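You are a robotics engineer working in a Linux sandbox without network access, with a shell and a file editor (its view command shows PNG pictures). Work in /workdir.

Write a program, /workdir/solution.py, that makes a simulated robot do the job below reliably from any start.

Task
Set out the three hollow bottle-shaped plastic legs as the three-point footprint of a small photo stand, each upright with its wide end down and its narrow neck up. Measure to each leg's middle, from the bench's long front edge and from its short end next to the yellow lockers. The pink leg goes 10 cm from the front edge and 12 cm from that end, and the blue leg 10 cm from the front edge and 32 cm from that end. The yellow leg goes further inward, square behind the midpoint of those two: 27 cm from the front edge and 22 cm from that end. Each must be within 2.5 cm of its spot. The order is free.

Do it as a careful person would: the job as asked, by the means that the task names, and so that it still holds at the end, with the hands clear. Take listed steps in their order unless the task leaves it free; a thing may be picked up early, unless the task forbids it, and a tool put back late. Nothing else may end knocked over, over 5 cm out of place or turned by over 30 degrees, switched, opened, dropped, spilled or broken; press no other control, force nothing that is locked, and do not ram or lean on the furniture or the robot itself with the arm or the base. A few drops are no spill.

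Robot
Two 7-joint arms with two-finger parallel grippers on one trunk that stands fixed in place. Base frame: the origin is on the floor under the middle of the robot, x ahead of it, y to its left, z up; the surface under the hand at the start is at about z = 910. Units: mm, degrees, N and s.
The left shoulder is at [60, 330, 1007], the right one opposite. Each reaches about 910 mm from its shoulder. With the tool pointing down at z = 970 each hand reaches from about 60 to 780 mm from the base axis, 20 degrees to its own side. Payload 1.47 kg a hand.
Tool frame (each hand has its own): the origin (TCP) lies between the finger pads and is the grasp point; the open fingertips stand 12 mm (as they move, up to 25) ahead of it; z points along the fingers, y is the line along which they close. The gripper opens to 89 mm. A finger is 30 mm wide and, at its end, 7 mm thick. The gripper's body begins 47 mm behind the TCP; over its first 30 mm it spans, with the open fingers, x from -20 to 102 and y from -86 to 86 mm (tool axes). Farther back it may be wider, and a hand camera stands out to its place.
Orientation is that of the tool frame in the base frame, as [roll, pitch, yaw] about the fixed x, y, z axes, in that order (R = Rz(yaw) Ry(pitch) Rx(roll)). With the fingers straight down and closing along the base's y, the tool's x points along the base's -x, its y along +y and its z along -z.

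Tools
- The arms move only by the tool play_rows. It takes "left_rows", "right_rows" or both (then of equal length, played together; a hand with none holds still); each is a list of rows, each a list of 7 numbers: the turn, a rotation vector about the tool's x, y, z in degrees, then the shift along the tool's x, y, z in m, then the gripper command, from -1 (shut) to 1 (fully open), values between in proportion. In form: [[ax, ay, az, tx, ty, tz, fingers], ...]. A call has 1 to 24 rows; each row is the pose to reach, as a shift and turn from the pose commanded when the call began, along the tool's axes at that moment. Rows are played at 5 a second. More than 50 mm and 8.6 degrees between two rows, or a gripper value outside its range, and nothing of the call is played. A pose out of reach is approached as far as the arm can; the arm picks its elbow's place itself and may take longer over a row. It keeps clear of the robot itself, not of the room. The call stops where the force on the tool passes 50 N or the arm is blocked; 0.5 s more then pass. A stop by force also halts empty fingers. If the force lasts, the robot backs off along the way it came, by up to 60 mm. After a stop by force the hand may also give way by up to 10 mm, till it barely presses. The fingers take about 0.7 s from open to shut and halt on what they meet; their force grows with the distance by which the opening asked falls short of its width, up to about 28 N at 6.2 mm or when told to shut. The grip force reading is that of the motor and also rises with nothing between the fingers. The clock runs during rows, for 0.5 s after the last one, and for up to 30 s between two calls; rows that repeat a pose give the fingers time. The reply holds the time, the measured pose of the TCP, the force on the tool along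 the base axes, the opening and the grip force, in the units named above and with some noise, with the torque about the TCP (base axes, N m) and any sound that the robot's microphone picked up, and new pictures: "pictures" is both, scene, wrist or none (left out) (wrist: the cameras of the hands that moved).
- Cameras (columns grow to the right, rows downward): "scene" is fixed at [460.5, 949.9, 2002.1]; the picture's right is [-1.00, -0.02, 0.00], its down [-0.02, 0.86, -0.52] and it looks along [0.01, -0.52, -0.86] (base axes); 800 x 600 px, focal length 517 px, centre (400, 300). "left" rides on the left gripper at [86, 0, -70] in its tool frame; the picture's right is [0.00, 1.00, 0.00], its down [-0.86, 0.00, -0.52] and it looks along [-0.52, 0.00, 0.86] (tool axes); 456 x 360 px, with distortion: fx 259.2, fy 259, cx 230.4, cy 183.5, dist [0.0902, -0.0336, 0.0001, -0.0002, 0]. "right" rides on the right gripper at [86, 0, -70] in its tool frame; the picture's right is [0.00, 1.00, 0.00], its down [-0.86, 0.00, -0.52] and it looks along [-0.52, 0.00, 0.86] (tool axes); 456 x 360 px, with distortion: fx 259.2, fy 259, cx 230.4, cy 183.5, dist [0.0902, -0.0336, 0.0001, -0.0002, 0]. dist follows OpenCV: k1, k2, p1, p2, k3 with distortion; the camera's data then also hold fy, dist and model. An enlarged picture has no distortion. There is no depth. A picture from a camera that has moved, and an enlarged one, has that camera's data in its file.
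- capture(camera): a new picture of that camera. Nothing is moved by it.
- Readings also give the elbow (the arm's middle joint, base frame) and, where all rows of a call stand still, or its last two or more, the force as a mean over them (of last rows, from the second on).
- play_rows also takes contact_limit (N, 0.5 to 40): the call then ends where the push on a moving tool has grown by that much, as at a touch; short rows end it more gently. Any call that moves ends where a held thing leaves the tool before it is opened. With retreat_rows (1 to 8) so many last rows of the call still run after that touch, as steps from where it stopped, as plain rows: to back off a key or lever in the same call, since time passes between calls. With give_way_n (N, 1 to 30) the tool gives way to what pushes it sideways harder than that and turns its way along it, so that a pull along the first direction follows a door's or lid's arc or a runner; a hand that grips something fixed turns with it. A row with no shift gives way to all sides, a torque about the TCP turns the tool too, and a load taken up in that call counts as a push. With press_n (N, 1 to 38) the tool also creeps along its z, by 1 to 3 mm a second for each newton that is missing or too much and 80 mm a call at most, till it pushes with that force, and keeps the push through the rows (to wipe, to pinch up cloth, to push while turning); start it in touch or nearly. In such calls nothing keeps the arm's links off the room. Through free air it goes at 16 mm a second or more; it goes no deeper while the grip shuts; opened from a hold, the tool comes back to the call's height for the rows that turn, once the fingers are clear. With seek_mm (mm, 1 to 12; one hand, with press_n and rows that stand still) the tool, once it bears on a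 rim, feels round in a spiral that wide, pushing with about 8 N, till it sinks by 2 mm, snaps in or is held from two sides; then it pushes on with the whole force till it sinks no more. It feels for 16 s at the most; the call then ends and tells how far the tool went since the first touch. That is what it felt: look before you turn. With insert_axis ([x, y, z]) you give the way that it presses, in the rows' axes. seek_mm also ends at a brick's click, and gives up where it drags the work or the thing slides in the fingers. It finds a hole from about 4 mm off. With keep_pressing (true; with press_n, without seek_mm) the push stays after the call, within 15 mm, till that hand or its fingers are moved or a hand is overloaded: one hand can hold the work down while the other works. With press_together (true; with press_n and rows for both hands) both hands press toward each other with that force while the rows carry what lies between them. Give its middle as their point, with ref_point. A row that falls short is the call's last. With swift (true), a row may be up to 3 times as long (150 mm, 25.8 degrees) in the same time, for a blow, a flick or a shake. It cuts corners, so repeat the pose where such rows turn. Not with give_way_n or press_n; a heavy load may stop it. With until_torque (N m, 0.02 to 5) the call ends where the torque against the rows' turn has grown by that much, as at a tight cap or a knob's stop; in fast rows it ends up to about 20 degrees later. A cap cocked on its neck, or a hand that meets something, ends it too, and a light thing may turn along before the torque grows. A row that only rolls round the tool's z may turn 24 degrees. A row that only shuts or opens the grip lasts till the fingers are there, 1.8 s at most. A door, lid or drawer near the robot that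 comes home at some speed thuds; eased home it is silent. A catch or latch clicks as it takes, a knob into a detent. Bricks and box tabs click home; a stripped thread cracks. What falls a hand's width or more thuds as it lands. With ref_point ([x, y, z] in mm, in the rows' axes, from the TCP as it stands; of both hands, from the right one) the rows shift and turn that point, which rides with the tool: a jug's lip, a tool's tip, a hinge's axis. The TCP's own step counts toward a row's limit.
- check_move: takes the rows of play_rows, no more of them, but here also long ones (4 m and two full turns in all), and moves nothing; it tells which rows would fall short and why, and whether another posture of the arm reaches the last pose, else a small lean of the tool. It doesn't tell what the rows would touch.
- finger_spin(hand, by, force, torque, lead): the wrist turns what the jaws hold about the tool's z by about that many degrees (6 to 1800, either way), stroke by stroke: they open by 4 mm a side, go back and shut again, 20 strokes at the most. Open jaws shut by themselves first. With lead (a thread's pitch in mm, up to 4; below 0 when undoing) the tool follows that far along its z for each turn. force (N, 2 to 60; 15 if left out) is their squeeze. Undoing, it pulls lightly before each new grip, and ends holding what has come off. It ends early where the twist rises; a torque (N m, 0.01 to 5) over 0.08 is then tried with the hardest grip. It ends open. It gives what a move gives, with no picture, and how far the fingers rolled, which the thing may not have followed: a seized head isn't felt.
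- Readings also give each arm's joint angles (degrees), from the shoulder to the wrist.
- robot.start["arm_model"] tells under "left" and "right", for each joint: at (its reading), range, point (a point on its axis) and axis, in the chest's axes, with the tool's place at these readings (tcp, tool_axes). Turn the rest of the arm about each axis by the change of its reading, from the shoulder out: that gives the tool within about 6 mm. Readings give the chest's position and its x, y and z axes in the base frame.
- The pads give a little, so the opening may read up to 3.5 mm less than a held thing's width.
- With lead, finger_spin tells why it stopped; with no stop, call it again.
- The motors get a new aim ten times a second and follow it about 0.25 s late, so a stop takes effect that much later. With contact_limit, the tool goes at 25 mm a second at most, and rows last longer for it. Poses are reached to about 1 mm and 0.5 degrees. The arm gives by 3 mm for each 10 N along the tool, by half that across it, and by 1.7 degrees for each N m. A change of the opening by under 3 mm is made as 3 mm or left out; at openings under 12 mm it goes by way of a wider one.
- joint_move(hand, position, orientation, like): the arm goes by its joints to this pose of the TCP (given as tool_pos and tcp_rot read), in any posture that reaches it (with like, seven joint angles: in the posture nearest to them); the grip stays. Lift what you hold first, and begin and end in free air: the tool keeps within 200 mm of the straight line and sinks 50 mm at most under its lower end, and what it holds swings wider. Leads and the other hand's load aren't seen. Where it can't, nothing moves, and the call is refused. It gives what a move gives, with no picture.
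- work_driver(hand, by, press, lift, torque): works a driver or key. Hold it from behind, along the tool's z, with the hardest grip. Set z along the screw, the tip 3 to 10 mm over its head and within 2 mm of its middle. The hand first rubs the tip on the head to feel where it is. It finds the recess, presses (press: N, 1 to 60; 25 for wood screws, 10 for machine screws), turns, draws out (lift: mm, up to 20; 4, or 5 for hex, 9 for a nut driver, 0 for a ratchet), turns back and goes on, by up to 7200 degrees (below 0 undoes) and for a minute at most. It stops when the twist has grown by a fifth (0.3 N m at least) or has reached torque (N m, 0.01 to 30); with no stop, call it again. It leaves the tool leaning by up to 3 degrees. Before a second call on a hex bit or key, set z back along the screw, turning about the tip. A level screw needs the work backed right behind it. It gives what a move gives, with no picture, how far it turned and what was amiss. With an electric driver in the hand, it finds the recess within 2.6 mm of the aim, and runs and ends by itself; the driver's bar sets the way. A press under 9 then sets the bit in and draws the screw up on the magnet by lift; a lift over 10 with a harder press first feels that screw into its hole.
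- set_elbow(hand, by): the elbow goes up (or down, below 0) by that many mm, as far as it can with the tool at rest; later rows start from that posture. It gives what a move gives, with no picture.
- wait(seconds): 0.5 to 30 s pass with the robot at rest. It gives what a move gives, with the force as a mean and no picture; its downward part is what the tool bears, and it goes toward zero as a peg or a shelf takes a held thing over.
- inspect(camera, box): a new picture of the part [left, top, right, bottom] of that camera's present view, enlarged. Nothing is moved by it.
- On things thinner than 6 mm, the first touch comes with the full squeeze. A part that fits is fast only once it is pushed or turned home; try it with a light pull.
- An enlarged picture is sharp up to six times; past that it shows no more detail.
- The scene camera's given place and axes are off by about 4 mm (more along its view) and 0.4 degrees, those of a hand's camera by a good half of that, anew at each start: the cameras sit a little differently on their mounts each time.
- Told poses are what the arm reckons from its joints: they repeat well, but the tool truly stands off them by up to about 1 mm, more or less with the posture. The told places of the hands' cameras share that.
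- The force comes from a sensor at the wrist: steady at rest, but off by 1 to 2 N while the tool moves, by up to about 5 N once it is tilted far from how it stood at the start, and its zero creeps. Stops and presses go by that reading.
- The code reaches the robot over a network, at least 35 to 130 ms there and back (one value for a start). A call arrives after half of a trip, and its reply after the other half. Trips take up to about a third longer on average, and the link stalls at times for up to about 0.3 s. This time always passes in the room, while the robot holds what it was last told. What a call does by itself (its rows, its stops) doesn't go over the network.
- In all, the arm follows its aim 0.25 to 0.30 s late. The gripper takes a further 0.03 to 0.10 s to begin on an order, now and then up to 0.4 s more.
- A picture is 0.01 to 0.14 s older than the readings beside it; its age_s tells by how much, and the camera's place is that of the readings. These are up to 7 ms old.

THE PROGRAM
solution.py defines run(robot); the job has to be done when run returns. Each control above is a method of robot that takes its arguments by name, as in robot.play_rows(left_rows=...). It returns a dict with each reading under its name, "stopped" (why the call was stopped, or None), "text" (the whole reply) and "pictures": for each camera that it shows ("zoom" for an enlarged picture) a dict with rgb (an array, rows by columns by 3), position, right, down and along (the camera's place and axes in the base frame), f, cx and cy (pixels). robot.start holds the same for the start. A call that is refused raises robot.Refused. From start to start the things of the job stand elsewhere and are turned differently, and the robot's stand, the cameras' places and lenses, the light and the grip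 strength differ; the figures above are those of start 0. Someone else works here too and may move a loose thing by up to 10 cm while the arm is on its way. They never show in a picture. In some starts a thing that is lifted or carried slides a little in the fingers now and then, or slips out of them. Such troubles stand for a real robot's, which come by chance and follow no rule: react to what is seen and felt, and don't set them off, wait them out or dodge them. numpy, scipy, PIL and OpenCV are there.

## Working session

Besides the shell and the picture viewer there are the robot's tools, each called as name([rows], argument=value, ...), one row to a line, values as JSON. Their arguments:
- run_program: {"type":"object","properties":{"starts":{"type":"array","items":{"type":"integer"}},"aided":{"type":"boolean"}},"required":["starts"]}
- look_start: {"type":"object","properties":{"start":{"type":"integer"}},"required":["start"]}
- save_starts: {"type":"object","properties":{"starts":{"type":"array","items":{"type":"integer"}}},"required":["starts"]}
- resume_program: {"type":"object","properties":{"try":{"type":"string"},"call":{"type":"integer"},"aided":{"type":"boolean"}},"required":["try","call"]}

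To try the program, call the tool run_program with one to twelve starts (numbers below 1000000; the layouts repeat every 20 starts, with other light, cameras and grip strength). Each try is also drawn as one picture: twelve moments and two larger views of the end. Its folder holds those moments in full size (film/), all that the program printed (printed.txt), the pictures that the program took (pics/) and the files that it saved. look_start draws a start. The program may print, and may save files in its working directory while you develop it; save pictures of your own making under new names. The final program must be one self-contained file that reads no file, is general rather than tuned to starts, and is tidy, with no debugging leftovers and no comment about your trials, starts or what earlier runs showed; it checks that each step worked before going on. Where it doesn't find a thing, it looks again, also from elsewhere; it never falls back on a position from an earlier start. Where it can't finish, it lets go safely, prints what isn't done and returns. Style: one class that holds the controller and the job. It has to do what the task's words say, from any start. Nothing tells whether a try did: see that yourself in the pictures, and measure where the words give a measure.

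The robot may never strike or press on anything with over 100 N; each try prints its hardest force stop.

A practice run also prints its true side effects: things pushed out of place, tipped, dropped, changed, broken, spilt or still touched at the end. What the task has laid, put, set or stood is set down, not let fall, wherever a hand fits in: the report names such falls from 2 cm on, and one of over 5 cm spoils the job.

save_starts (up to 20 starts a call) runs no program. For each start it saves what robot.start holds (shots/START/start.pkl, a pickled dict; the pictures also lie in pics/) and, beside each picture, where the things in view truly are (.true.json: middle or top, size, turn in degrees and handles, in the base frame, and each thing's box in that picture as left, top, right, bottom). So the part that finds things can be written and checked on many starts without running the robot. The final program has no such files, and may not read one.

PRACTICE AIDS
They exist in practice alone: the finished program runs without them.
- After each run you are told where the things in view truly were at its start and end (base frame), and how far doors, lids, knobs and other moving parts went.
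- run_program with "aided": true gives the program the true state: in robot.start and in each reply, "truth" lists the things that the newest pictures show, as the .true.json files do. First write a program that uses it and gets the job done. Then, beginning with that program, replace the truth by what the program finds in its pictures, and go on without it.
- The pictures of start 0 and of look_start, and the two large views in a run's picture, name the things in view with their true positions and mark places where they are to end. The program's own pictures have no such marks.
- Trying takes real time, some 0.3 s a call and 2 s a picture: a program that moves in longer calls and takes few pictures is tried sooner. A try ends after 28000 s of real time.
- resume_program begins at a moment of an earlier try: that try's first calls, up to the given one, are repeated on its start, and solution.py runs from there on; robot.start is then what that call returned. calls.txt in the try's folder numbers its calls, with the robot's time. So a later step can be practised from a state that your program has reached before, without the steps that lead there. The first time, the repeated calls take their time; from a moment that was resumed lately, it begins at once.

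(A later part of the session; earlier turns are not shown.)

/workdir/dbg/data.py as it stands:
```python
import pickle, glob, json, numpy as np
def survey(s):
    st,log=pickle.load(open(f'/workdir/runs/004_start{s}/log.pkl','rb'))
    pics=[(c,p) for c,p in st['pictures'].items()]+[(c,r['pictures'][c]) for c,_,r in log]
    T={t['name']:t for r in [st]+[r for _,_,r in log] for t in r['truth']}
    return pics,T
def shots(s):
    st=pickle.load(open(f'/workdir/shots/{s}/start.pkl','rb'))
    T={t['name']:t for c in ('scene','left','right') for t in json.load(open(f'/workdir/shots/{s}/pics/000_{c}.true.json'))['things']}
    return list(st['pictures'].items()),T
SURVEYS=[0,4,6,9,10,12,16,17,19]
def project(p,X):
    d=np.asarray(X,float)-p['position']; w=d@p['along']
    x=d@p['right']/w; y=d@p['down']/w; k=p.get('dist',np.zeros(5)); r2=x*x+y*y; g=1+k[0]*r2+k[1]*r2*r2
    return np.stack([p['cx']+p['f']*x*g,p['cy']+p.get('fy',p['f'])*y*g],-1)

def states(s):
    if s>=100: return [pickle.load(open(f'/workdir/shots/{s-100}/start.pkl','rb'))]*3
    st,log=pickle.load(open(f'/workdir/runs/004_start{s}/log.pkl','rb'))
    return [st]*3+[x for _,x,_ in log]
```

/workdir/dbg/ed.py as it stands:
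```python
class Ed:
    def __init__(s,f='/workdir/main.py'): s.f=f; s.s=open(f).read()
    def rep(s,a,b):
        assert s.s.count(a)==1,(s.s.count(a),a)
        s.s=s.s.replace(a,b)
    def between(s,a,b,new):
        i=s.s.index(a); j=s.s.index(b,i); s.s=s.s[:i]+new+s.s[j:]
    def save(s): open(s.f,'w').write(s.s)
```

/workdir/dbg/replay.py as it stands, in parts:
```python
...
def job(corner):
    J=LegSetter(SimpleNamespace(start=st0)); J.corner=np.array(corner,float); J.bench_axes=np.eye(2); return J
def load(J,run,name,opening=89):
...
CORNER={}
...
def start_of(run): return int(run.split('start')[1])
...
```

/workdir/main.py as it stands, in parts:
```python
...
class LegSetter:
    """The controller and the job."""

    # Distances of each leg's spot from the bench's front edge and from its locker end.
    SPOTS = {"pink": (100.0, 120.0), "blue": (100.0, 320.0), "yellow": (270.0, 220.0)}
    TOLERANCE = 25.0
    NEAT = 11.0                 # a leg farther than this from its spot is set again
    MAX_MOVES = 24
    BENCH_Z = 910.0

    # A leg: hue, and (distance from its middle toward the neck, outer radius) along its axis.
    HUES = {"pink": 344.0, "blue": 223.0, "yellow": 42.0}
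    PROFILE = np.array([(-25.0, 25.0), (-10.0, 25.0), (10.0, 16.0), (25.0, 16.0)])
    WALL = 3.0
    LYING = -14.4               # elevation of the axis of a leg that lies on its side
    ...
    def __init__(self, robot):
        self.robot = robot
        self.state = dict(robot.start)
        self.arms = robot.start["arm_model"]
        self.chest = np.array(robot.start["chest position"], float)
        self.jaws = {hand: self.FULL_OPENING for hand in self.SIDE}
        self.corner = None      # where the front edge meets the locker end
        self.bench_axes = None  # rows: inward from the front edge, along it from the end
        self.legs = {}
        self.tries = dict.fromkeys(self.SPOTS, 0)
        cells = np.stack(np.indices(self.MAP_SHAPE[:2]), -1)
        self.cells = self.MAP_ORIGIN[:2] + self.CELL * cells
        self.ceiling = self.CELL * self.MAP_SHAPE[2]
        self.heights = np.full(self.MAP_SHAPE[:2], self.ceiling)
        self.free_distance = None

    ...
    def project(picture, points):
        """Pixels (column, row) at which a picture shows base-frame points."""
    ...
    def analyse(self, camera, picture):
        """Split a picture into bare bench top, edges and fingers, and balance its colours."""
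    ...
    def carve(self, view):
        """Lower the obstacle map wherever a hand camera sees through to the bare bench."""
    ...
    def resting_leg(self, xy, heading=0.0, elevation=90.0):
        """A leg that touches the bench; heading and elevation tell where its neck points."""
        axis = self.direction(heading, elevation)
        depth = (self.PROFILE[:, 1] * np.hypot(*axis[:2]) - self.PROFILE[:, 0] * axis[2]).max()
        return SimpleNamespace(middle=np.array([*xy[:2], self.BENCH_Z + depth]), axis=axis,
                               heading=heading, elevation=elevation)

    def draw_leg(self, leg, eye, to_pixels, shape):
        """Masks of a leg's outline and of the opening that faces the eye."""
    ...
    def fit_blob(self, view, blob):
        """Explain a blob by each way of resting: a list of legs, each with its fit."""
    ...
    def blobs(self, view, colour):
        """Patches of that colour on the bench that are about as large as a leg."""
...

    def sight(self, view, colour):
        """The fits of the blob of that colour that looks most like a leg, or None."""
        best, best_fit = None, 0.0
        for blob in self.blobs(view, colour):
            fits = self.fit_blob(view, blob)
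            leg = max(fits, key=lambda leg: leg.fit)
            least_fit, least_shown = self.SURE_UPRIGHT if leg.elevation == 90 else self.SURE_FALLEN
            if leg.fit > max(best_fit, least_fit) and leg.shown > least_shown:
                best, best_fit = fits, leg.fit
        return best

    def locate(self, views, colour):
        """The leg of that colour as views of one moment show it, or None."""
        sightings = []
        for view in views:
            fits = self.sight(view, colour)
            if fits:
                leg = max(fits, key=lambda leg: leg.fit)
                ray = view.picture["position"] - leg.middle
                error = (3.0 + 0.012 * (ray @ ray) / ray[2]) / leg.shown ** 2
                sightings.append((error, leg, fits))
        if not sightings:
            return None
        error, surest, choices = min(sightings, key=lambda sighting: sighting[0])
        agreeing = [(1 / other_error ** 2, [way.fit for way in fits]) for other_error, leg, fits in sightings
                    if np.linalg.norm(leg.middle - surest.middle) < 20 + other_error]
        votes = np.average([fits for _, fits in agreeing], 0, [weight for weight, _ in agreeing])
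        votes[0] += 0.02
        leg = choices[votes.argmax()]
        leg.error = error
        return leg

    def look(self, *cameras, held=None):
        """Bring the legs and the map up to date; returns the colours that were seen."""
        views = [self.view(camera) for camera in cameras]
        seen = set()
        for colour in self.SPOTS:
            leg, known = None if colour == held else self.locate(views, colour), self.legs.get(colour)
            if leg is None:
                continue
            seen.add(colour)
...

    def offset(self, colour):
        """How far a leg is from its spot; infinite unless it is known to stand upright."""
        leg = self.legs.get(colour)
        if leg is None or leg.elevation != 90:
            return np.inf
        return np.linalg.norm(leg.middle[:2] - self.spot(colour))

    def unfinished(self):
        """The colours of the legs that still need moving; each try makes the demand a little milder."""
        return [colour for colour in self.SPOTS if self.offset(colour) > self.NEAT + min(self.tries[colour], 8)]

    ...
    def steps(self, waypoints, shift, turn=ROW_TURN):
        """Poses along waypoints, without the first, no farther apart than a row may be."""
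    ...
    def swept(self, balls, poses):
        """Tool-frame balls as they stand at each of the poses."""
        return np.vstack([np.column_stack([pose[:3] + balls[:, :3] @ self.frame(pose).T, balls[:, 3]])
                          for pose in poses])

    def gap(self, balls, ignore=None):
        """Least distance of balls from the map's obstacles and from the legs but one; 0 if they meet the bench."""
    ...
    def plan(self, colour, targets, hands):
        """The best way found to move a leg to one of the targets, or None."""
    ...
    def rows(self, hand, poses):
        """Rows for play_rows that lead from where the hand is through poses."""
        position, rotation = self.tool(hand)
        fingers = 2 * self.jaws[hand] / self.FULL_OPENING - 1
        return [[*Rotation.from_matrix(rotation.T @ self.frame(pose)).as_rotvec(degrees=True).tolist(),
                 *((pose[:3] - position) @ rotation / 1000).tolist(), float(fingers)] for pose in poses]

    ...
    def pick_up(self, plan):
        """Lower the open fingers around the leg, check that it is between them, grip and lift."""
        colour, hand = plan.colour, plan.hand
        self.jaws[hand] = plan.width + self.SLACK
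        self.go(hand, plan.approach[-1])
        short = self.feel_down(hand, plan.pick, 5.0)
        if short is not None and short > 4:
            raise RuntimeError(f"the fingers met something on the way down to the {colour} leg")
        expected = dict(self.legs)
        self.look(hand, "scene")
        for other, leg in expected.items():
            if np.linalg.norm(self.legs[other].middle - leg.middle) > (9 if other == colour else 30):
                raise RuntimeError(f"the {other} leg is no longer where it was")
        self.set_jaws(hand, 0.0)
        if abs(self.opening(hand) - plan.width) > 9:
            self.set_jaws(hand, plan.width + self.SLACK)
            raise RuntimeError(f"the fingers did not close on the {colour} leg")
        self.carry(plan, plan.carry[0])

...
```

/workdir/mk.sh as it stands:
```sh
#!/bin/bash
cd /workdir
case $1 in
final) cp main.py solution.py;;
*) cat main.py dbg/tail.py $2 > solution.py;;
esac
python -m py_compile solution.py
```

View /workdir/dbg/z.png

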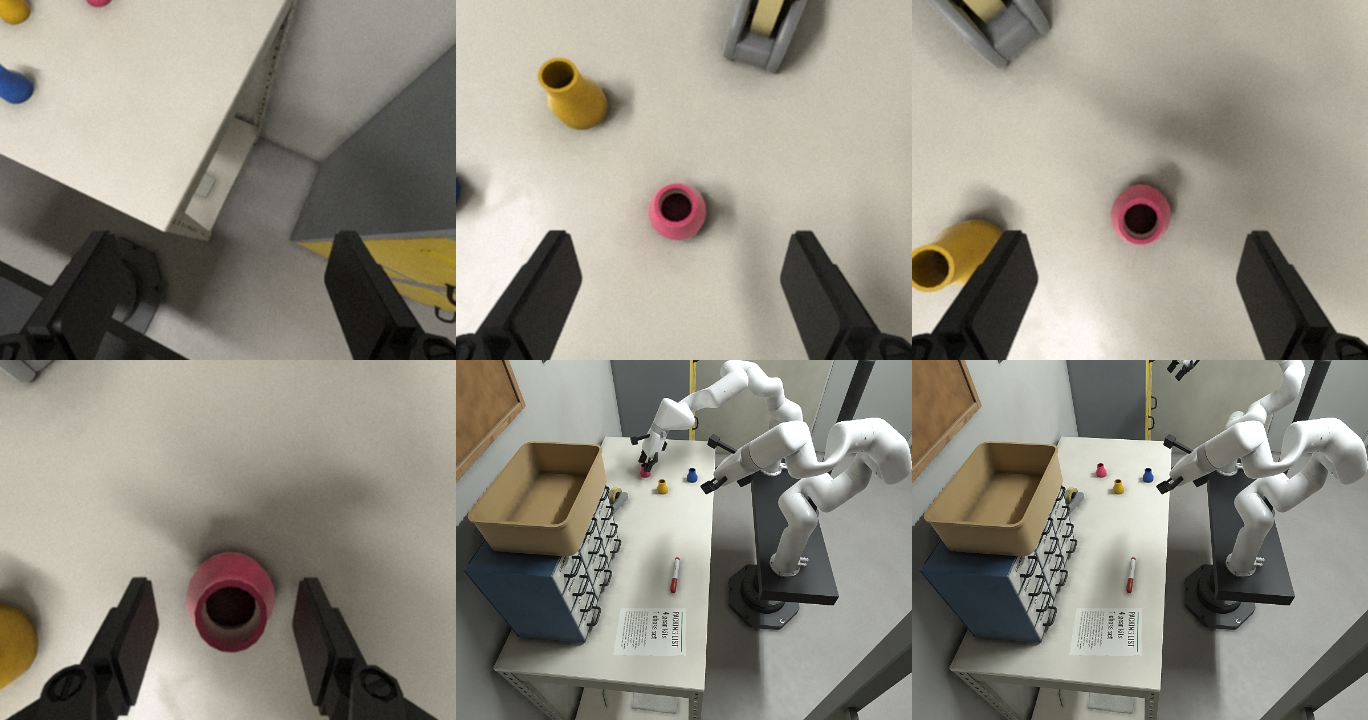

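```bash
cd /workdir && python - <<'E'
import sys; sys.path.insert(0,'dbg')
from ed import Ed
e=Ed()
e.between("    def sight(self, view, colour):","    def offset(self, colour):",'''    def sight(self, view, colour):
        """What one view makes of the blob of that colour that looks most like a leg, or None."""
        best = None
        for blob in self.blobs(view, colour):
            fits = self.fit_blob(view, blob)
            leg = max(fits, key=lambda leg: leg.fit)
            least_fit, least_shown = self.SURE_UPRIGHT if leg.elevation == 90 else self.SURE_FALLEN
            if leg.fit > max(least_fit, best.leg.fit if best else 0) and leg.shown > least_shown:
                ray = view.picture["position"] - leg.middle
                error = (3.0 + 0.012 * (ray @ ray) / ray[2]) / leg.shown ** 2
                best = SimpleNamespace(camera=view.camera, leg=leg, fits=fits, error=error)
        return best

    def align_scene(self, sightings):
        """Correct the distant scene camera's sightings by its miss on legs that a hand saw at the same time."""
        from_scene = [(sighting, others) for others in sightings for sighting in others if sighting.camera == "scene"]
        for sighting, others in from_scene:
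            self.scene_misses += [other.leg.middle[:2] - sighting.leg.middle[:2] for other in others
                                  if other.camera in self.SIDE and other.error < 0.6 * sighting.error]
        for sighting, _ in from_scene:
            if self.scene_misses:
                for leg in sighting.fits:
                    leg.middle[:2] += np.median(self.scene_misses, 0)
            else:
                sighting.error *= 2

    @staticmethod
    def merge(sightings):
        """The leg where the surest sighting has it, resting in the way that suits all of them best."""
        surest = min(sightings, key=lambda sighting: sighting.error)
        agreeing = [other for other in sightings
                    if np.linalg.norm(other.leg.middle - surest.leg.middle) < 20 + other.error]
        votes = np.average([[leg.fit for leg in other.fits] for other in agreeing], 0,
                           [other.error ** -2 for other in agreeing])
        votes[0] += 0.02
        leg = surest.fits[votes.argmax()]
        leg.error = surest.error
        return leg

    def look(self, *cameras, held=None):
        """Bring the legs and the map up to date; returns the colours that were seen."""
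        views, seen = [self.view(camera) for camera in cameras], {}
        for colour in self.SPOTS.keys() - {held}:
            for sighting in filter(None, (self.sight(view, colour) for view in views)):
                seen.setdefault(colour, []).append(sighting)
        self.align_scene(seen.values())
        for colour, sightings in seen.items():
            leg, known = self.merge(sightings), self.legs.get(colour)
            if known is None or leg.error < 1.3 * known.error or np.linalg.norm(leg.middle - known.middle) > leg.error:
                self.legs[colour] = leg
        for view in views:
            if view.camera in self.SIDE and held is None:
                self.carve(view)
        self.free_distance = None
        return set(seen)

''')
e.rep("""        self.legs = {}
""","""        self.legs = {}
        self.scene_misses = []  # how far the scene camera has placed legs off the hand cameras' places
""")
e.rep('''        expected = dict(self.legs)
        self.look(hand, "scene")
        for other, leg in expected.items():
            if np.linalg.norm(self.legs[other].middle - leg.middle) > (9 if other == colour else 30):
                raise RuntimeError(f"the {other} leg is no longer where it was")
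''','''        expected, way = self.legs[colour].middle, self.swept(plan.load, self.steps(plan.carry, 15.0))
        planned_gap = self.gap(way, colour)
        self.look(hand, "scene")
        if np.linalg.norm(self.legs[colour].middle - expected) > 9:
            raise RuntimeError(f"the {colour} leg is no longer where it was")
        if self.gap(way, colour) < min(planned_gap - 10, self.MIN_GAP):
            raise RuntimeError(f"the way for the {colour} leg is no longer clear")
''')
e.rep("NEAT = 11.0 ","NEAT = 10.0 ")
e.rep("min(self.tries[colour], 8)","min(self.tries[colour], 5)")
e.save()
E
cat > dbg/scene.py <<'E'
# replay every look of a run from its saved pictures; compare corrected scene sightings with hand sightings
import sys; sys.path.insert(0,'/workdir/dbg')
from replay import *
from multiprocessing import Pool
def one(run):
    J=job(CORNER[start_of(run)%20])
    names=sorted(os.path.basename(f)[:-4] for f in glob.glob(f'/workdir/runs/{run}/pics/*.png'))
    names=[n for n in names if int(n[:3])>8][:60]
    groups=[]
    for n in names:
        if groups and int(n[:3])==int(groups[-1][-1][:3])+1: groups[-1].append(n)
        else: groups.append([n])
    res=[];raw=[];first=None
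    for k,g in enumerate(groups):
        if not any('scene' in n for n in g): continue
        vs=[load(J,run,n,70) for n in g]; seen={}
        for c in J.SPOTS:
            for s in filter(None,(J.sight(v,c) for v in vs)): seen.setdefault(c,[]).append(s)
        n0=len(J.scene_misses); prior=np.median(J.scene_misses,0) if n0 else None
        J.align_scene(seen.values())
        if J.scene_misses and first is None: first=k
        for m in J.scene_misses[n0:]:
            raw.append(np.linalg.norm(m))
            if prior is not None: res.append(np.linalg.norm(m-prior))
    return f"{run} first {first} n {len(raw)} raw max {max(raw,default=-1):.0f} residual max {max(res,default=-1):.0f} median {np.median(J.scene_misses,0) if raw else None}"
if __name__=='__main__':
    runs=sorted(os.path.basename(r) for p in sys.argv[1:] for r in glob.glob(f'/workdir/runs/{p}*'))
    with Pool(2) as P:
        for l in P.imap(one,runs): print(l,flush=True)
E
OMP_NUM_THREADS=1 timeout 560 python dbg/scene.py 012 013
```

```text
012_start40 first 0 n 17 raw max 7 residual max 4 median [ 4.27 -0.61]
012_start41 first 0 n 14 raw max 18 residual max 6 median [ 6.71 10.82]
012_start42 first 0 n 24 raw max 21 residual max 15 median [-0.3   5.82]
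012_start43 first 0 n 10 raw max 15 residual max 6 median [-11.37  -6.14]
012_start44 first 0 n 15 raw max 21 residual max 10 median [ -5.53 -10.45]
012_start45 first 0 n 35 raw max 21 residual max 10 median [-0.99 12.24]
012_start46 first 0 n 11 raw max 7 residual max 3 median [1.24 3.2 ]
012_start47 first 0 n 16 raw max 18 residual max 6 median [-11.66  11.  ]
012_start48 first 0 n 15 raw max 20 residual max 11 median [ 0.7  18.95]
012_start49 first 0 n 16 raw max 17 residual max 13 median [-5.87 -9.18]
013_start50 first 0 n 11 raw max 31 residual max 20 median [ 11.41 -14.24]
013_start51 first 0 n 13 raw max 15 residual max 6 median [-0.35  9.04]
013_start52 first 0 n 5 raw max 12 residual max 7 median [-1.77  6.29]
013_start53 first 0 n 13 raw max 6 residual max 6 median [-4.18  0.38]
013_start54 first 0 n 24 raw max 37 residual max 6 median [-4.23 31.58]
013_start55 first 0 n 9 raw max 16 residual max 7 median [-9.38 -5.85]
013_start56 first 0 n 11 raw max 25 residual max 9 median [ -1.3 -20.6]
013_start57 first 0 n 20 raw max 14 residual max 17 median [-1.12 -7.21]
013_start58 first 0 n 9 raw max 9 residual max 5 median [-3.55  5.75]
013_start59 first 0 n 13 raw max 8 residual max 5 median [-2.28  2.5 ]
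```

```bash
cd /workdir && python - <<'E'
import sys; sys.path.insert(0,'dbg')
from ed import Ed
e=Ed()
e.rep('''            self.scene_misses += [other.leg.middle[:2] - sighting.leg.middle[:2] for other in others
                                  if other.camera in self.SIDE and other.error < 0.6 * sighting.error]
''','''            misses = [other.leg.middle[:2] - sighting.leg.middle[:2] for other in others
                      if other.error < 0.6 * sighting.error]
            self.scene_misses += [miss for miss in misses if np.linalg.norm(miss) < 3 * sighting.error]
''')
e.rep('''        views, seen = [self.view(camera) for camera in cameras], {}
        for colour in self.SPOTS.keys() - {held}:
            for sighting in filter(None, (self.sight(view, colour) for view in views)):
                seen.setdefault(colour, []).append(sighting)
''','''        views, seen = [self.view(camera) for camera in cameras], {}
        for view in views:
            for colour in self.SPOTS:
                sighting = colour != held and self.sight(view, colour)
                if sighting:
                    seen.setdefault(colour, []).append(sighting)
''')
e.save()
E
cat dbg/test_perc.py; ls shots | tr '\n' ' '
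```

```text
import sys,time; sys.path.insert(0,'dbg'); sys.path.insert(0,'.')
from data import *
import cv2
from types import SimpleNamespace
from main import LegSetter
np.set_printoptions(suppress=True,precision=2,linewidth=170)
st0=pickle.load(open('shots/0/start.pkl','rb'))
maps=[]; E={'scene':[],'wrist':[]}; miss=0
for s,(pics,T) in [(s,survey(s)) for s in SURVEYS]+[(100+s,shots(s)) for s in range(20)]:
    J=LegSetter(SimpleNamespace(start=st0)); ST=states(s); b=np.array(T['packing bench top']['top'][:2])-(300,600)
    t=time.time(); V=[(J.state.update(st),J.analyse(c,p))[1] for (c,p),st in zip(pics,ST)]; ta=(time.time()-t)/len(V)
    J.corner=b; J.bench_axes=np.eye(2)
    if s<100:
        out=[]
        for i in (6,7):
            r=J.fit_corner(V[i]); out.append(None if r is None else ((r[0]-b).round(1),np.degrees(r[1][0,1]).round(2)))
        print(s,'corner',out)
    t=time.time()
    for k in J.SPOTS:
        X=np.array(T[k+' pipe reducer']['centre'])
        for i,v in enumerate(V):
            f=J.sight(v,k)
            if f is None: continue
            l=max(f,key=lambda l:l.fit); e=np.linalg.norm(l.middle[:2]-X[:2])
            ok=l.fit>J.GOOD_FIT and l.shown>.55
            if ok and (l.elevation!=90 or e>13): print('  ',s,k,i,v.camera,'el',l.elevation,'err %.0f fit %.2f up %.2f shown %.2f'%(e,l.fit,f[0].fit,l.shown))
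            if e>40 and not ok: print('  false',s,k,i,v.camera,l.middle,'fit %.2f shown %.2f'%(l.fit,l.shown))
            if e<40: E['scene' if v.camera=='scene' else 'wrist'].append([e,l.fit,f[0].fit-max(x.fit for x in f[1:]),l.shown])
        J.legs[k]=J.resting_leg(X)
    if s<100:
        t=time.time()
        for v in V:
            if v.camera!='scene': J.carve(v)
        h=J.obstacle_heights()
        im=cv2.applyColorMap(np.clip(h*1.3,0,255).astype(np.uint8),cv2.COLORMAP_JET)[10:95,35:150]
        maps.append(cv2.resize(im,None,fx=4,fy=4,interpolation=cv2.INTER_NEAREST))
for k,v in E.items(): print(k,len(v)); print(np.percentile(v,[0,5,25,50,95,100],axis=0))
print('analyse s',ta)
cv2.imwrite('dbg/z.png',np.vstack([np.hstack(maps[i:i+3]) for i in (0,3,6)]))
0 1 10 11 12 13 14 15 16 17 18 19 2 3 4 5 6 7 8 9 
```

save_starts(starts=[1000,1001,1002,1003,1004,1005,1006,1007,1008,1009,1010,1011,1012,1013,1014,1015,1016,1017,1018,1019])

```text
shots/1000: start.pkl, pics/000_scene.true.json, pics/000_right.true.json, pics/000_left.true.json
shots/1001: start.pkl, pics/000_scene.true.json, pics/000_right.true.json, pics/000_left.true.json
shots/1002: start.pkl, pics/000_scene.true.json, pics/000_right.true.json, pics/000_left.true.json
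shots/1003: start.pkl, pics/000_scene.true.json, pics/000_right.true.json, pics/000_left.true.json
shots/1004: start.pkl, pics/000_scene.true.json, pics/000_right.true.json, pics/000_left.true.json
shots/1005: start.pkl, pics/000_scene.true.json, pics/000_right.true.json, pics/000_left.true.json
shots/1006: start.pkl, pics/000_scene.true.json, pics/000_right.true.json, pics/000_left.true.json
shots/1007: start.pkl, pics/000_scene.true.json, pics/000_right.true.json, pics/000_left.true.json
shots/1008: start.pkl, pics/000_scene.true.json, pics/000_right.true.json, pics/000_left.true.json
shots/1009: start.pkl, pics/000_scene.true.json, pics/000_right.true.json, pics/000_left.true.json
shots/1010: start.pkl, pics/000_scene.true.json, pics/000_right.true.json, pics/000_left.true.json
shots/1011: start.pkl, pics/000_scene.true.json, pics/000_right.true.json, pics/000_left.true.json
shots/1012: start.pkl, pics/000_scene.true.json, pics/000_right.true.json, pics/000_left.true.json
shots/1013: start.pkl, pics/000_scene.true.json, pics/000_right.true.json, pics/000_left.true.json
shots/1014: start.pkl, pics/000_scene.true.json, pics/000_right.true.json, pics/000_left.true.json
shots/1015: start.pkl, pics/000_scene.true.json, pics/000_right.true.json, pics/000_left.true.json
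shots/1016: start.pkl, pics/000_scene.true.json, pics/000_right.true.json, pics/000_left.true.json
shots/1017: start.pkl, pics/000_scene.true.json, pics/000_right.true.json, pics/000_left.true.json
shots/1018: start.pkl, pics/000_scene.true.json, pics/000_right.true.json, pics/000_left.true.json
shots/1019: start.pkl, pics/000_scene.true.json, pics/000_right.true.json, pics/000_left.true.json
```

save_starts(starts=[1020,1021,1022,1023,1024,1025,1026,1027,1028,1029,1030,1031,1032,1033,1034,1035,1036,1037,1038,1039])

```text
shots/1020: start.pkl, pics/000_scene.true.json, pics/000_right.true.json, pics/000_left.true.json
shots/1021: start.pkl, pics/000_scene.true.json, pics/000_right.true.json, pics/000_left.true.json
shots/1022: start.pkl, pics/000_scene.true.json, pics/000_right.true.json, pics/000_left.true.json
shots/1023: start.pkl, pics/000_scene.true.json, pics/000_right.true.json, pics/000_left.true.json
shots/1024: start.pkl, pics/000_scene.true.json, pics/000_right.true.json, pics/000_left.true.json
shots/1025: start.pkl, pics/000_scene.true.json, pics/000_right.true.json, pics/000_left.true.json
shots/1026: start.pkl, pics/000_scene.true.json, pics/000_right.true.json, pics/000_left.true.json
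shots/1027: start.pkl, pics/000_scene.true.json, pics/000_right.true.json, pics/000_left.true.json
shots/1028: start.pkl, pics/000_scene.true.json, pics/000_right.true.json, pics/000_left.true.json
shots/1029: start.pkl, pics/000_scene.true.json, pics/000_right.true.json, pics/000_left.true.json
shots/1030: start.pkl, pics/000_scene.true.json, pics/000_right.true.json, pics/000_left.true.json
shots/1031: start.pkl, pics/000_scene.true.json, pics/000_right.true.json, pics/000_left.true.json
shots/1032: start.pkl, pics/000_scene.true.json, pics/000_right.true.json, pics/000_left.true.json
shots/1033: start.pkl, pics/000_scene.true.json, pics/000_right.true.json, pics/000_left.true.json
shots/1034: start.pkl, pics/000_scene.true.json, pics/000_right.true.json, pics/000_left.true.json
shots/1035: start.pkl, pics/000_scene.true.json, pics/000_right.true.json, pics/000_left.true.json
shots/1036: start.pkl, pics/000_scene.true.json, pics/000_right.true.json, pics/000_left.true.json
shots/1037: start.pkl, pics/000_scene.true.json, pics/000_right.true.json, pics/000_left.true.json
shots/1038: start.pkl, pics/000_scene.true.json, pics/000_right.true.json, pics/000_left.true.json
shots/1039: start.pkl, pics/000_scene.true.json, pics/000_right.true.json, pics/000_left.true.json
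```

save_starts(starts=[1040,1041,1042,1043,1044,1045,1046,1047,1048,1049,1050,1051,1052,1053,1054,1055,1056,1057,1058,1059])

```text
shots/1040: start.pkl, pics/000_scene.true.json, pics/000_right.true.json, pics/000_left.true.json
shots/1041: start.pkl, pics/000_scene.true.json, pics/000_right.true.json, pics/000_left.true.json
shots/1042: start.pkl, pics/000_scene.true.json, pics/000_right.true.json, pics/000_left.true.json
shots/1043: start.pkl, pics/000_scene.true.json, pics/000_right.true.json, pics/000_left.true.json
shots/1044: start.pkl, pics/000_scene.true.json, pics/000_right.true.json, pics/000_left.true.json
shots/1045: start.pkl, pics/000_scene.true.json, pics/000_right.true.json, pics/000_left.true.json
shots/1046: start.pkl, pics/000_scene.true.json, pics/000_right.true.json, pics/000_left.true.json
shots/1047: start.pkl, pics/000_scene.true.json, pics/000_right.true.json, pics/000_left.true.json
shots/1048: start.pkl, pics/000_scene.true.json, pics/000_right.true.json, pics/000_left.true.json
shots/1049: start.pkl, pics/000_scene.true.json, pics/000_right.true.json, pics/000_left.true.json
shots/1050: start.pkl, pics/000_scene.true.json, pics/000_right.true.json, pics/000_left.true.json
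shots/1051: start.pkl, pics/000_scene.true.json, pics/000_right.true.json, pics/000_left.true.json
shots/1052: start.pkl, pics/000_scene.true.json, pics/000_right.true.json, pics/000_left.true.json
shots/1053: start.pkl, pics/000_scene.true.json, pics/000_right.true.json, pics/000_left.true.json
shots/1054: start.pkl, pics/000_scene.true.json, pics/000_right.true.json, pics/000_left.true.json
shots/1055: start.pkl, pics/000_scene.true.json, pics/000_right.true.json, pics/000_left.true.json
shots/1056: start.pkl, pics/000_scene.true.json, pics/000_right.true.json, pics/000_left.true.json
shots/1057: start.pkl, pics/000_scene.true.json, pics/000_right.true.json, pics/000_left.true.json
shots/1058: start.pkl, pics/000_scene.true.json, pics/000_right.true.json, pics/000_left.true.json
shots/1059: start.pkl, pics/000_scene.true.json, pics/000_right.true.json, pics/000_left.true.json
```

save_starts(starts=[1060,1061,1062,1063,1064,1065,1066,1067,1068,1069,1070,1071,1072,1073,1074,1075,1076,1077,1078,1079])

```text
shots/1060: start.pkl, pics/000_scene.true.json, pics/000_right.true.json, pics/000_left.true.json
shots/1061: start.pkl, pics/000_scene.true.json, pics/000_right.true.json, pics/000_left.true.json
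shots/1062: start.pkl, pics/000_scene.true.json, pics/000_right.true.json, pics/000_left.true.json
shots/1063: start.pkl, pics/000_scene.true.json, pics/000_right.true.json, pics/000_left.true.json
shots/1064: start.pkl, pics/000_scene.true.json, pics/000_right.true.json, pics/000_left.true.json
shots/1065: start.pkl, pics/000_scene.true.json, pics/000_right.true.json, pics/000_left.true.json
shots/1066: start.pkl, pics/000_scene.true.json, pics/000_right.true.json, pics/000_left.true.json
shots/1067: start.pkl, pics/000_scene.true.json, pics/000_right.true.json, pics/000_left.true.json
shots/1068: start.pkl, pics/000_scene.true.json, pics/000_right.true.json, pics/000_left.true.json
shots/1069: start.pkl, pics/000_scene.true.json, pics/000_right.true.json, pics/000_left.true.json
shots/1070: start.pkl, pics/000_scene.true.json, pics/000_right.true.json, pics/000_left.true.json
shots/1071: start.pkl, pics/000_scene.true.json, pics/000_right.true.json, pics/000_left.true.json
shots/1072: start.pkl, pics/000_scene.true.json, pics/000_right.true.json, pics/000_left.true.json
shots/1073: start.pkl, pics/000_scene.true.json, pics/000_right.true.json, pics/000_left.true.json
shots/1074: start.pkl, pics/000_scene.true.json, pics/000_right.true.json, pics/000_left.true.json
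shots/1075: start.pkl, pics/000_scene.true.json, pics/000_right.true.json, pics/000_left.true.json
shots/1076: start.pkl, pics/000_scene.true.json, pics/000_right.true.json, pics/000_left.true.json
shots/1077: start.pkl, pics/000_scene.true.json, pics/000_right.true.json, pics/000_left.true.json
shots/1078: start.pkl, pics/000_scene.true.json, pics/000_right.true.json, pics/000_left.true.json
shots/1079: start.pkl, pics/000_scene.true.json, pics/000_right.true.json, pics/000_left.true.json
```

```bash
cd /workdir && cat > dbg/recall.py <<'E'
import sys; sys.path.insert(0,'/workdir/dbg')
from replay import *
from multiprocessing import Pool
def one(s):
    st=pickle.load(open(f'/workdir/shots/{s}/start.pkl','rb'))
    J=LegSetter(SimpleNamespace(start=st)); J.corner=CORNER[s%20]; J.bench_axes=np.eye(2); rows=[]
    TT={}
    for cam in ('scene','left','right'):
        for t in json.load(open(f'/workdir/shots/{s}/pics/000_{cam}.true.json'))['things']: TT[t['name']]=t
    for cam in ('scene','left','right'):
        v=J.analyse(cam,st['pictures'][cam])
        for c in J.SPOTS:
            t=TT.get(c+' pipe reducer')
            if t is None: continue
            X=np.array(t['centre']); leg=J.resting_leg(X)
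            out,op=J.draw_leg(leg,v.picture['position'],lambda p:J.project(v.picture,p),v.top.shape)
            uv=J.project(v.picture,X); H,W=v.top.shape
            inside=out.any() and not (out[0].any() or out[-1].any() or out[:,0].any() or out[:,-1].any()) and not (out&v.fingers).any()
            g=J.sight(v,c)
            hue=np.nan
            if inside:
                m=out&~op&(v.hsv[...,1]>.4)&(np.abs((v.hsv[...,0]-J.HUES[c]+180)%360-180)<45)
                if m.sum()>30: hue=np.median((v.hsv[...,0][m]-J.HUES[c]+180)%360-180)
            rows.append((s,cam,c,bool(inside),hue,None if g is None else (np.linalg.norm(g.leg.middle[:2]-X[:2]),g.error,g.leg.fit,g.leg.elevation)))
    return rows
if __name__=='__main__':
    S=sorted(int(x) for x in os.listdir('/workdir/shots'))
    with Pool(2) as P: R=[r for rows in P.imap(one,S) for r in rows]
    for grp in (('scene',),('left','right')):
        for c in ('pink','blue','yellow'):
            Q=[r for r in R if r[1] in grp and r[2]==c]; I=[r for r in Q if r[3]]
            print(grp,c,'inside',len(I),'seen',sum(r[5] is not None for r in I),'hue',np.nanpercentile([r[4] for r in I],[0,5,50,95,100]),
                  'err/bound',np.percentile([r[5][0]/r[5][1] for r in Q if r[5]],[50,95,100]),'fit',np.percentile([r[5][2] for r in I if r[5]],[0,5,50]))
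    print('missed',[r[:3] for r in R if r[3] and r[5] is None])
    print('wrong',[(r[:3],np.round(r[5],2)) for r in R if r[5] and (r[5][3]!=90 or r[5][0]>r[5][1])])
E
OMP_NUM_THREADS=1 timeout 560 python dbg/recall.py
```

```text
('scene',) pink inside 100 seen 98 hue [-2.12 -1.03  0.42  2.48  3.11] err/bound [0.28 0.66 0.75] fit [0.88 0.9  0.92]
('scene',) blue inside 100 seen 98 hue [-1.03 -0.74  0.02  1.1   2.32] err/bound [0.3  0.72 0.87] fit [0.72 0.85 0.92]
('scene',) yellow inside 100 seen 99 hue [-0.59 -0.32  1.03  2.32  3.5 ] err/bound [0.29 0.64 0.76] fit [0.81 0.87 0.91]
('left', 'right') pink inside 99 seen 99 hue [-2.64 -2.24 -1.33  0.62  2.31] err/bound [0.25 0.53 0.82] fit [0.91 0.92 0.93]
('left', 'right') blue inside 76 seen 76 hue [-1.34 -1.14 -0.53 -0.18  0.14] err/bound [0.26 0.53 0.69] fit [0.93 0.94 0.95]
('left', 'right') yellow inside 122 seen 121 hue [-1.36  1.02  2.87  3.65  4.03] err/bound [0.25 0.57 0.83] fit [0.9  0.92 0.94]
missed [(14, 'scene', 'blue'), (16, 'scene', 'blue'), (1015, 'scene', 'pink'), (1048, 'scene', 'pink'), (1065, 'left', 'yellow'), (1079, 'scene', 'yellow')]
wrong []
```

```bash
cd /workdir && cat > dbg/missed.py <<'E'
import sys; sys.path.insert(0,'/workdir/dbg')
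from replay import *
A=[];B=[]
for s,cam,c in [(14,'scene','blue'),(16,'scene','blue'),(1015,'scene','pink'),(1048,'scene','pink'),(1065,'left','yellow'),(1079,'scene','yellow')]:
    st=pickle.load(open(f'/workdir/shots/{s}/start.pkl','rb'))
    J=LegSetter(SimpleNamespace(start=st)); J.corner=CORNER[s%20]; J.bench_axes=np.eye(2)
    TT={t['name']:t for k in ('scene','left','right') for t in json.load(open(f'/workdir/shots/{s}/pics/000_{k}.true.json'))['things']}
    v=J.analyse(cam,st['pictures'][cam]); uv=J.project(v.picture,TT[c+' pipe reducer']['centre'])
    im=v.picture['rgb'][...,::-1].copy(); m=im.copy()
    for b in J.blobs(v,c):
        f=J.fit_blob(v,b); l=max(f,key=lambda l:l.fit); print(s,cam,c,l.middle,l.elevation,round(l.fit,2),round(l.shown,2)); m[b]=(0,255,0)
    S=70 if cam=='scene' else 200
    A.append(cv2.resize(cv2.getRectSubPix(im,(S,S),tuple(map(float,uv))),(200,200))); B.append(cv2.resize(cv2.getRectSubPix(m,(S,S),tuple(map(float,uv))),(200,200)))
cv2.imwrite('/workdir/dbg/z.png',np.vstack([np.hstack(A),np.hstack(B)]))
E
python dbg/missed.py
```

```text
14 scene blue [536.44 162.73 931.73] -14.4 0.67 1.0
14 scene blue [529.32 155.31 935.  ] 90.0 0.7 1.0
16 scene blue [622.05 263.62 935.  ] 90.0 0.47 1.0
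16 scene blue [622.06 265.53 935.  ] 90.0 0.52 1.0
1015 scene pink [550.71 122.55 935.  ] 90.0 0.49 1.0
1015 scene pink [550.02 122.68 935.  ] 90.0 0.51 1.0
1015 scene pink [458.05 600.3  931.73] -14.4 0.25 1.0
1048 scene pink [ 526.94 -116.73  935.  ] 90.0 0.51 1.0
1048 scene pink [ 528.05 -103.31  931.73] -14.4 0.54 1.0
1048 scene pink [449.49 551.18 931.73] -14.4 0.26 1.0
```

View /workdir/dbg/z.png

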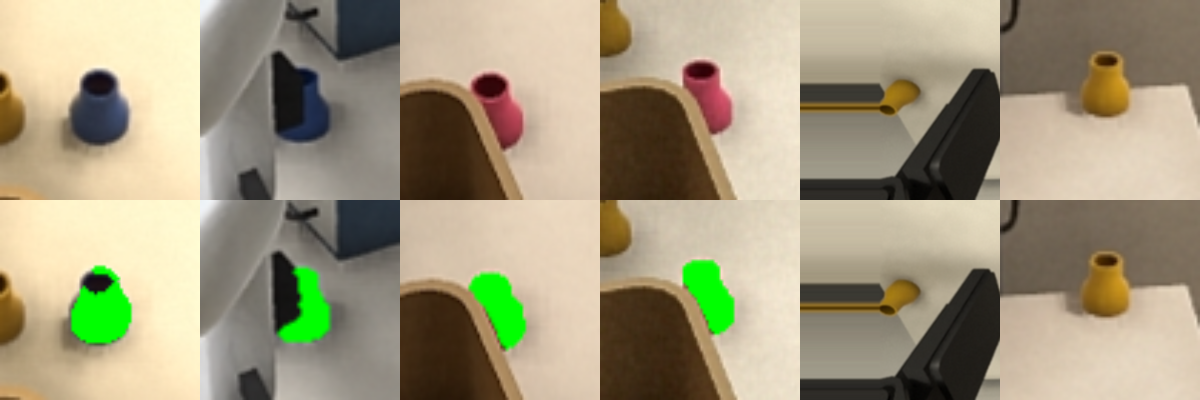

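```bash
cd /workdir && awk 'length>120{print FILENAME": "FNR": "length}' main.py; ./mk.sh final; md5sum solution.py
```

```text
096229283e935f11e2899358e6166956  solution.py
```

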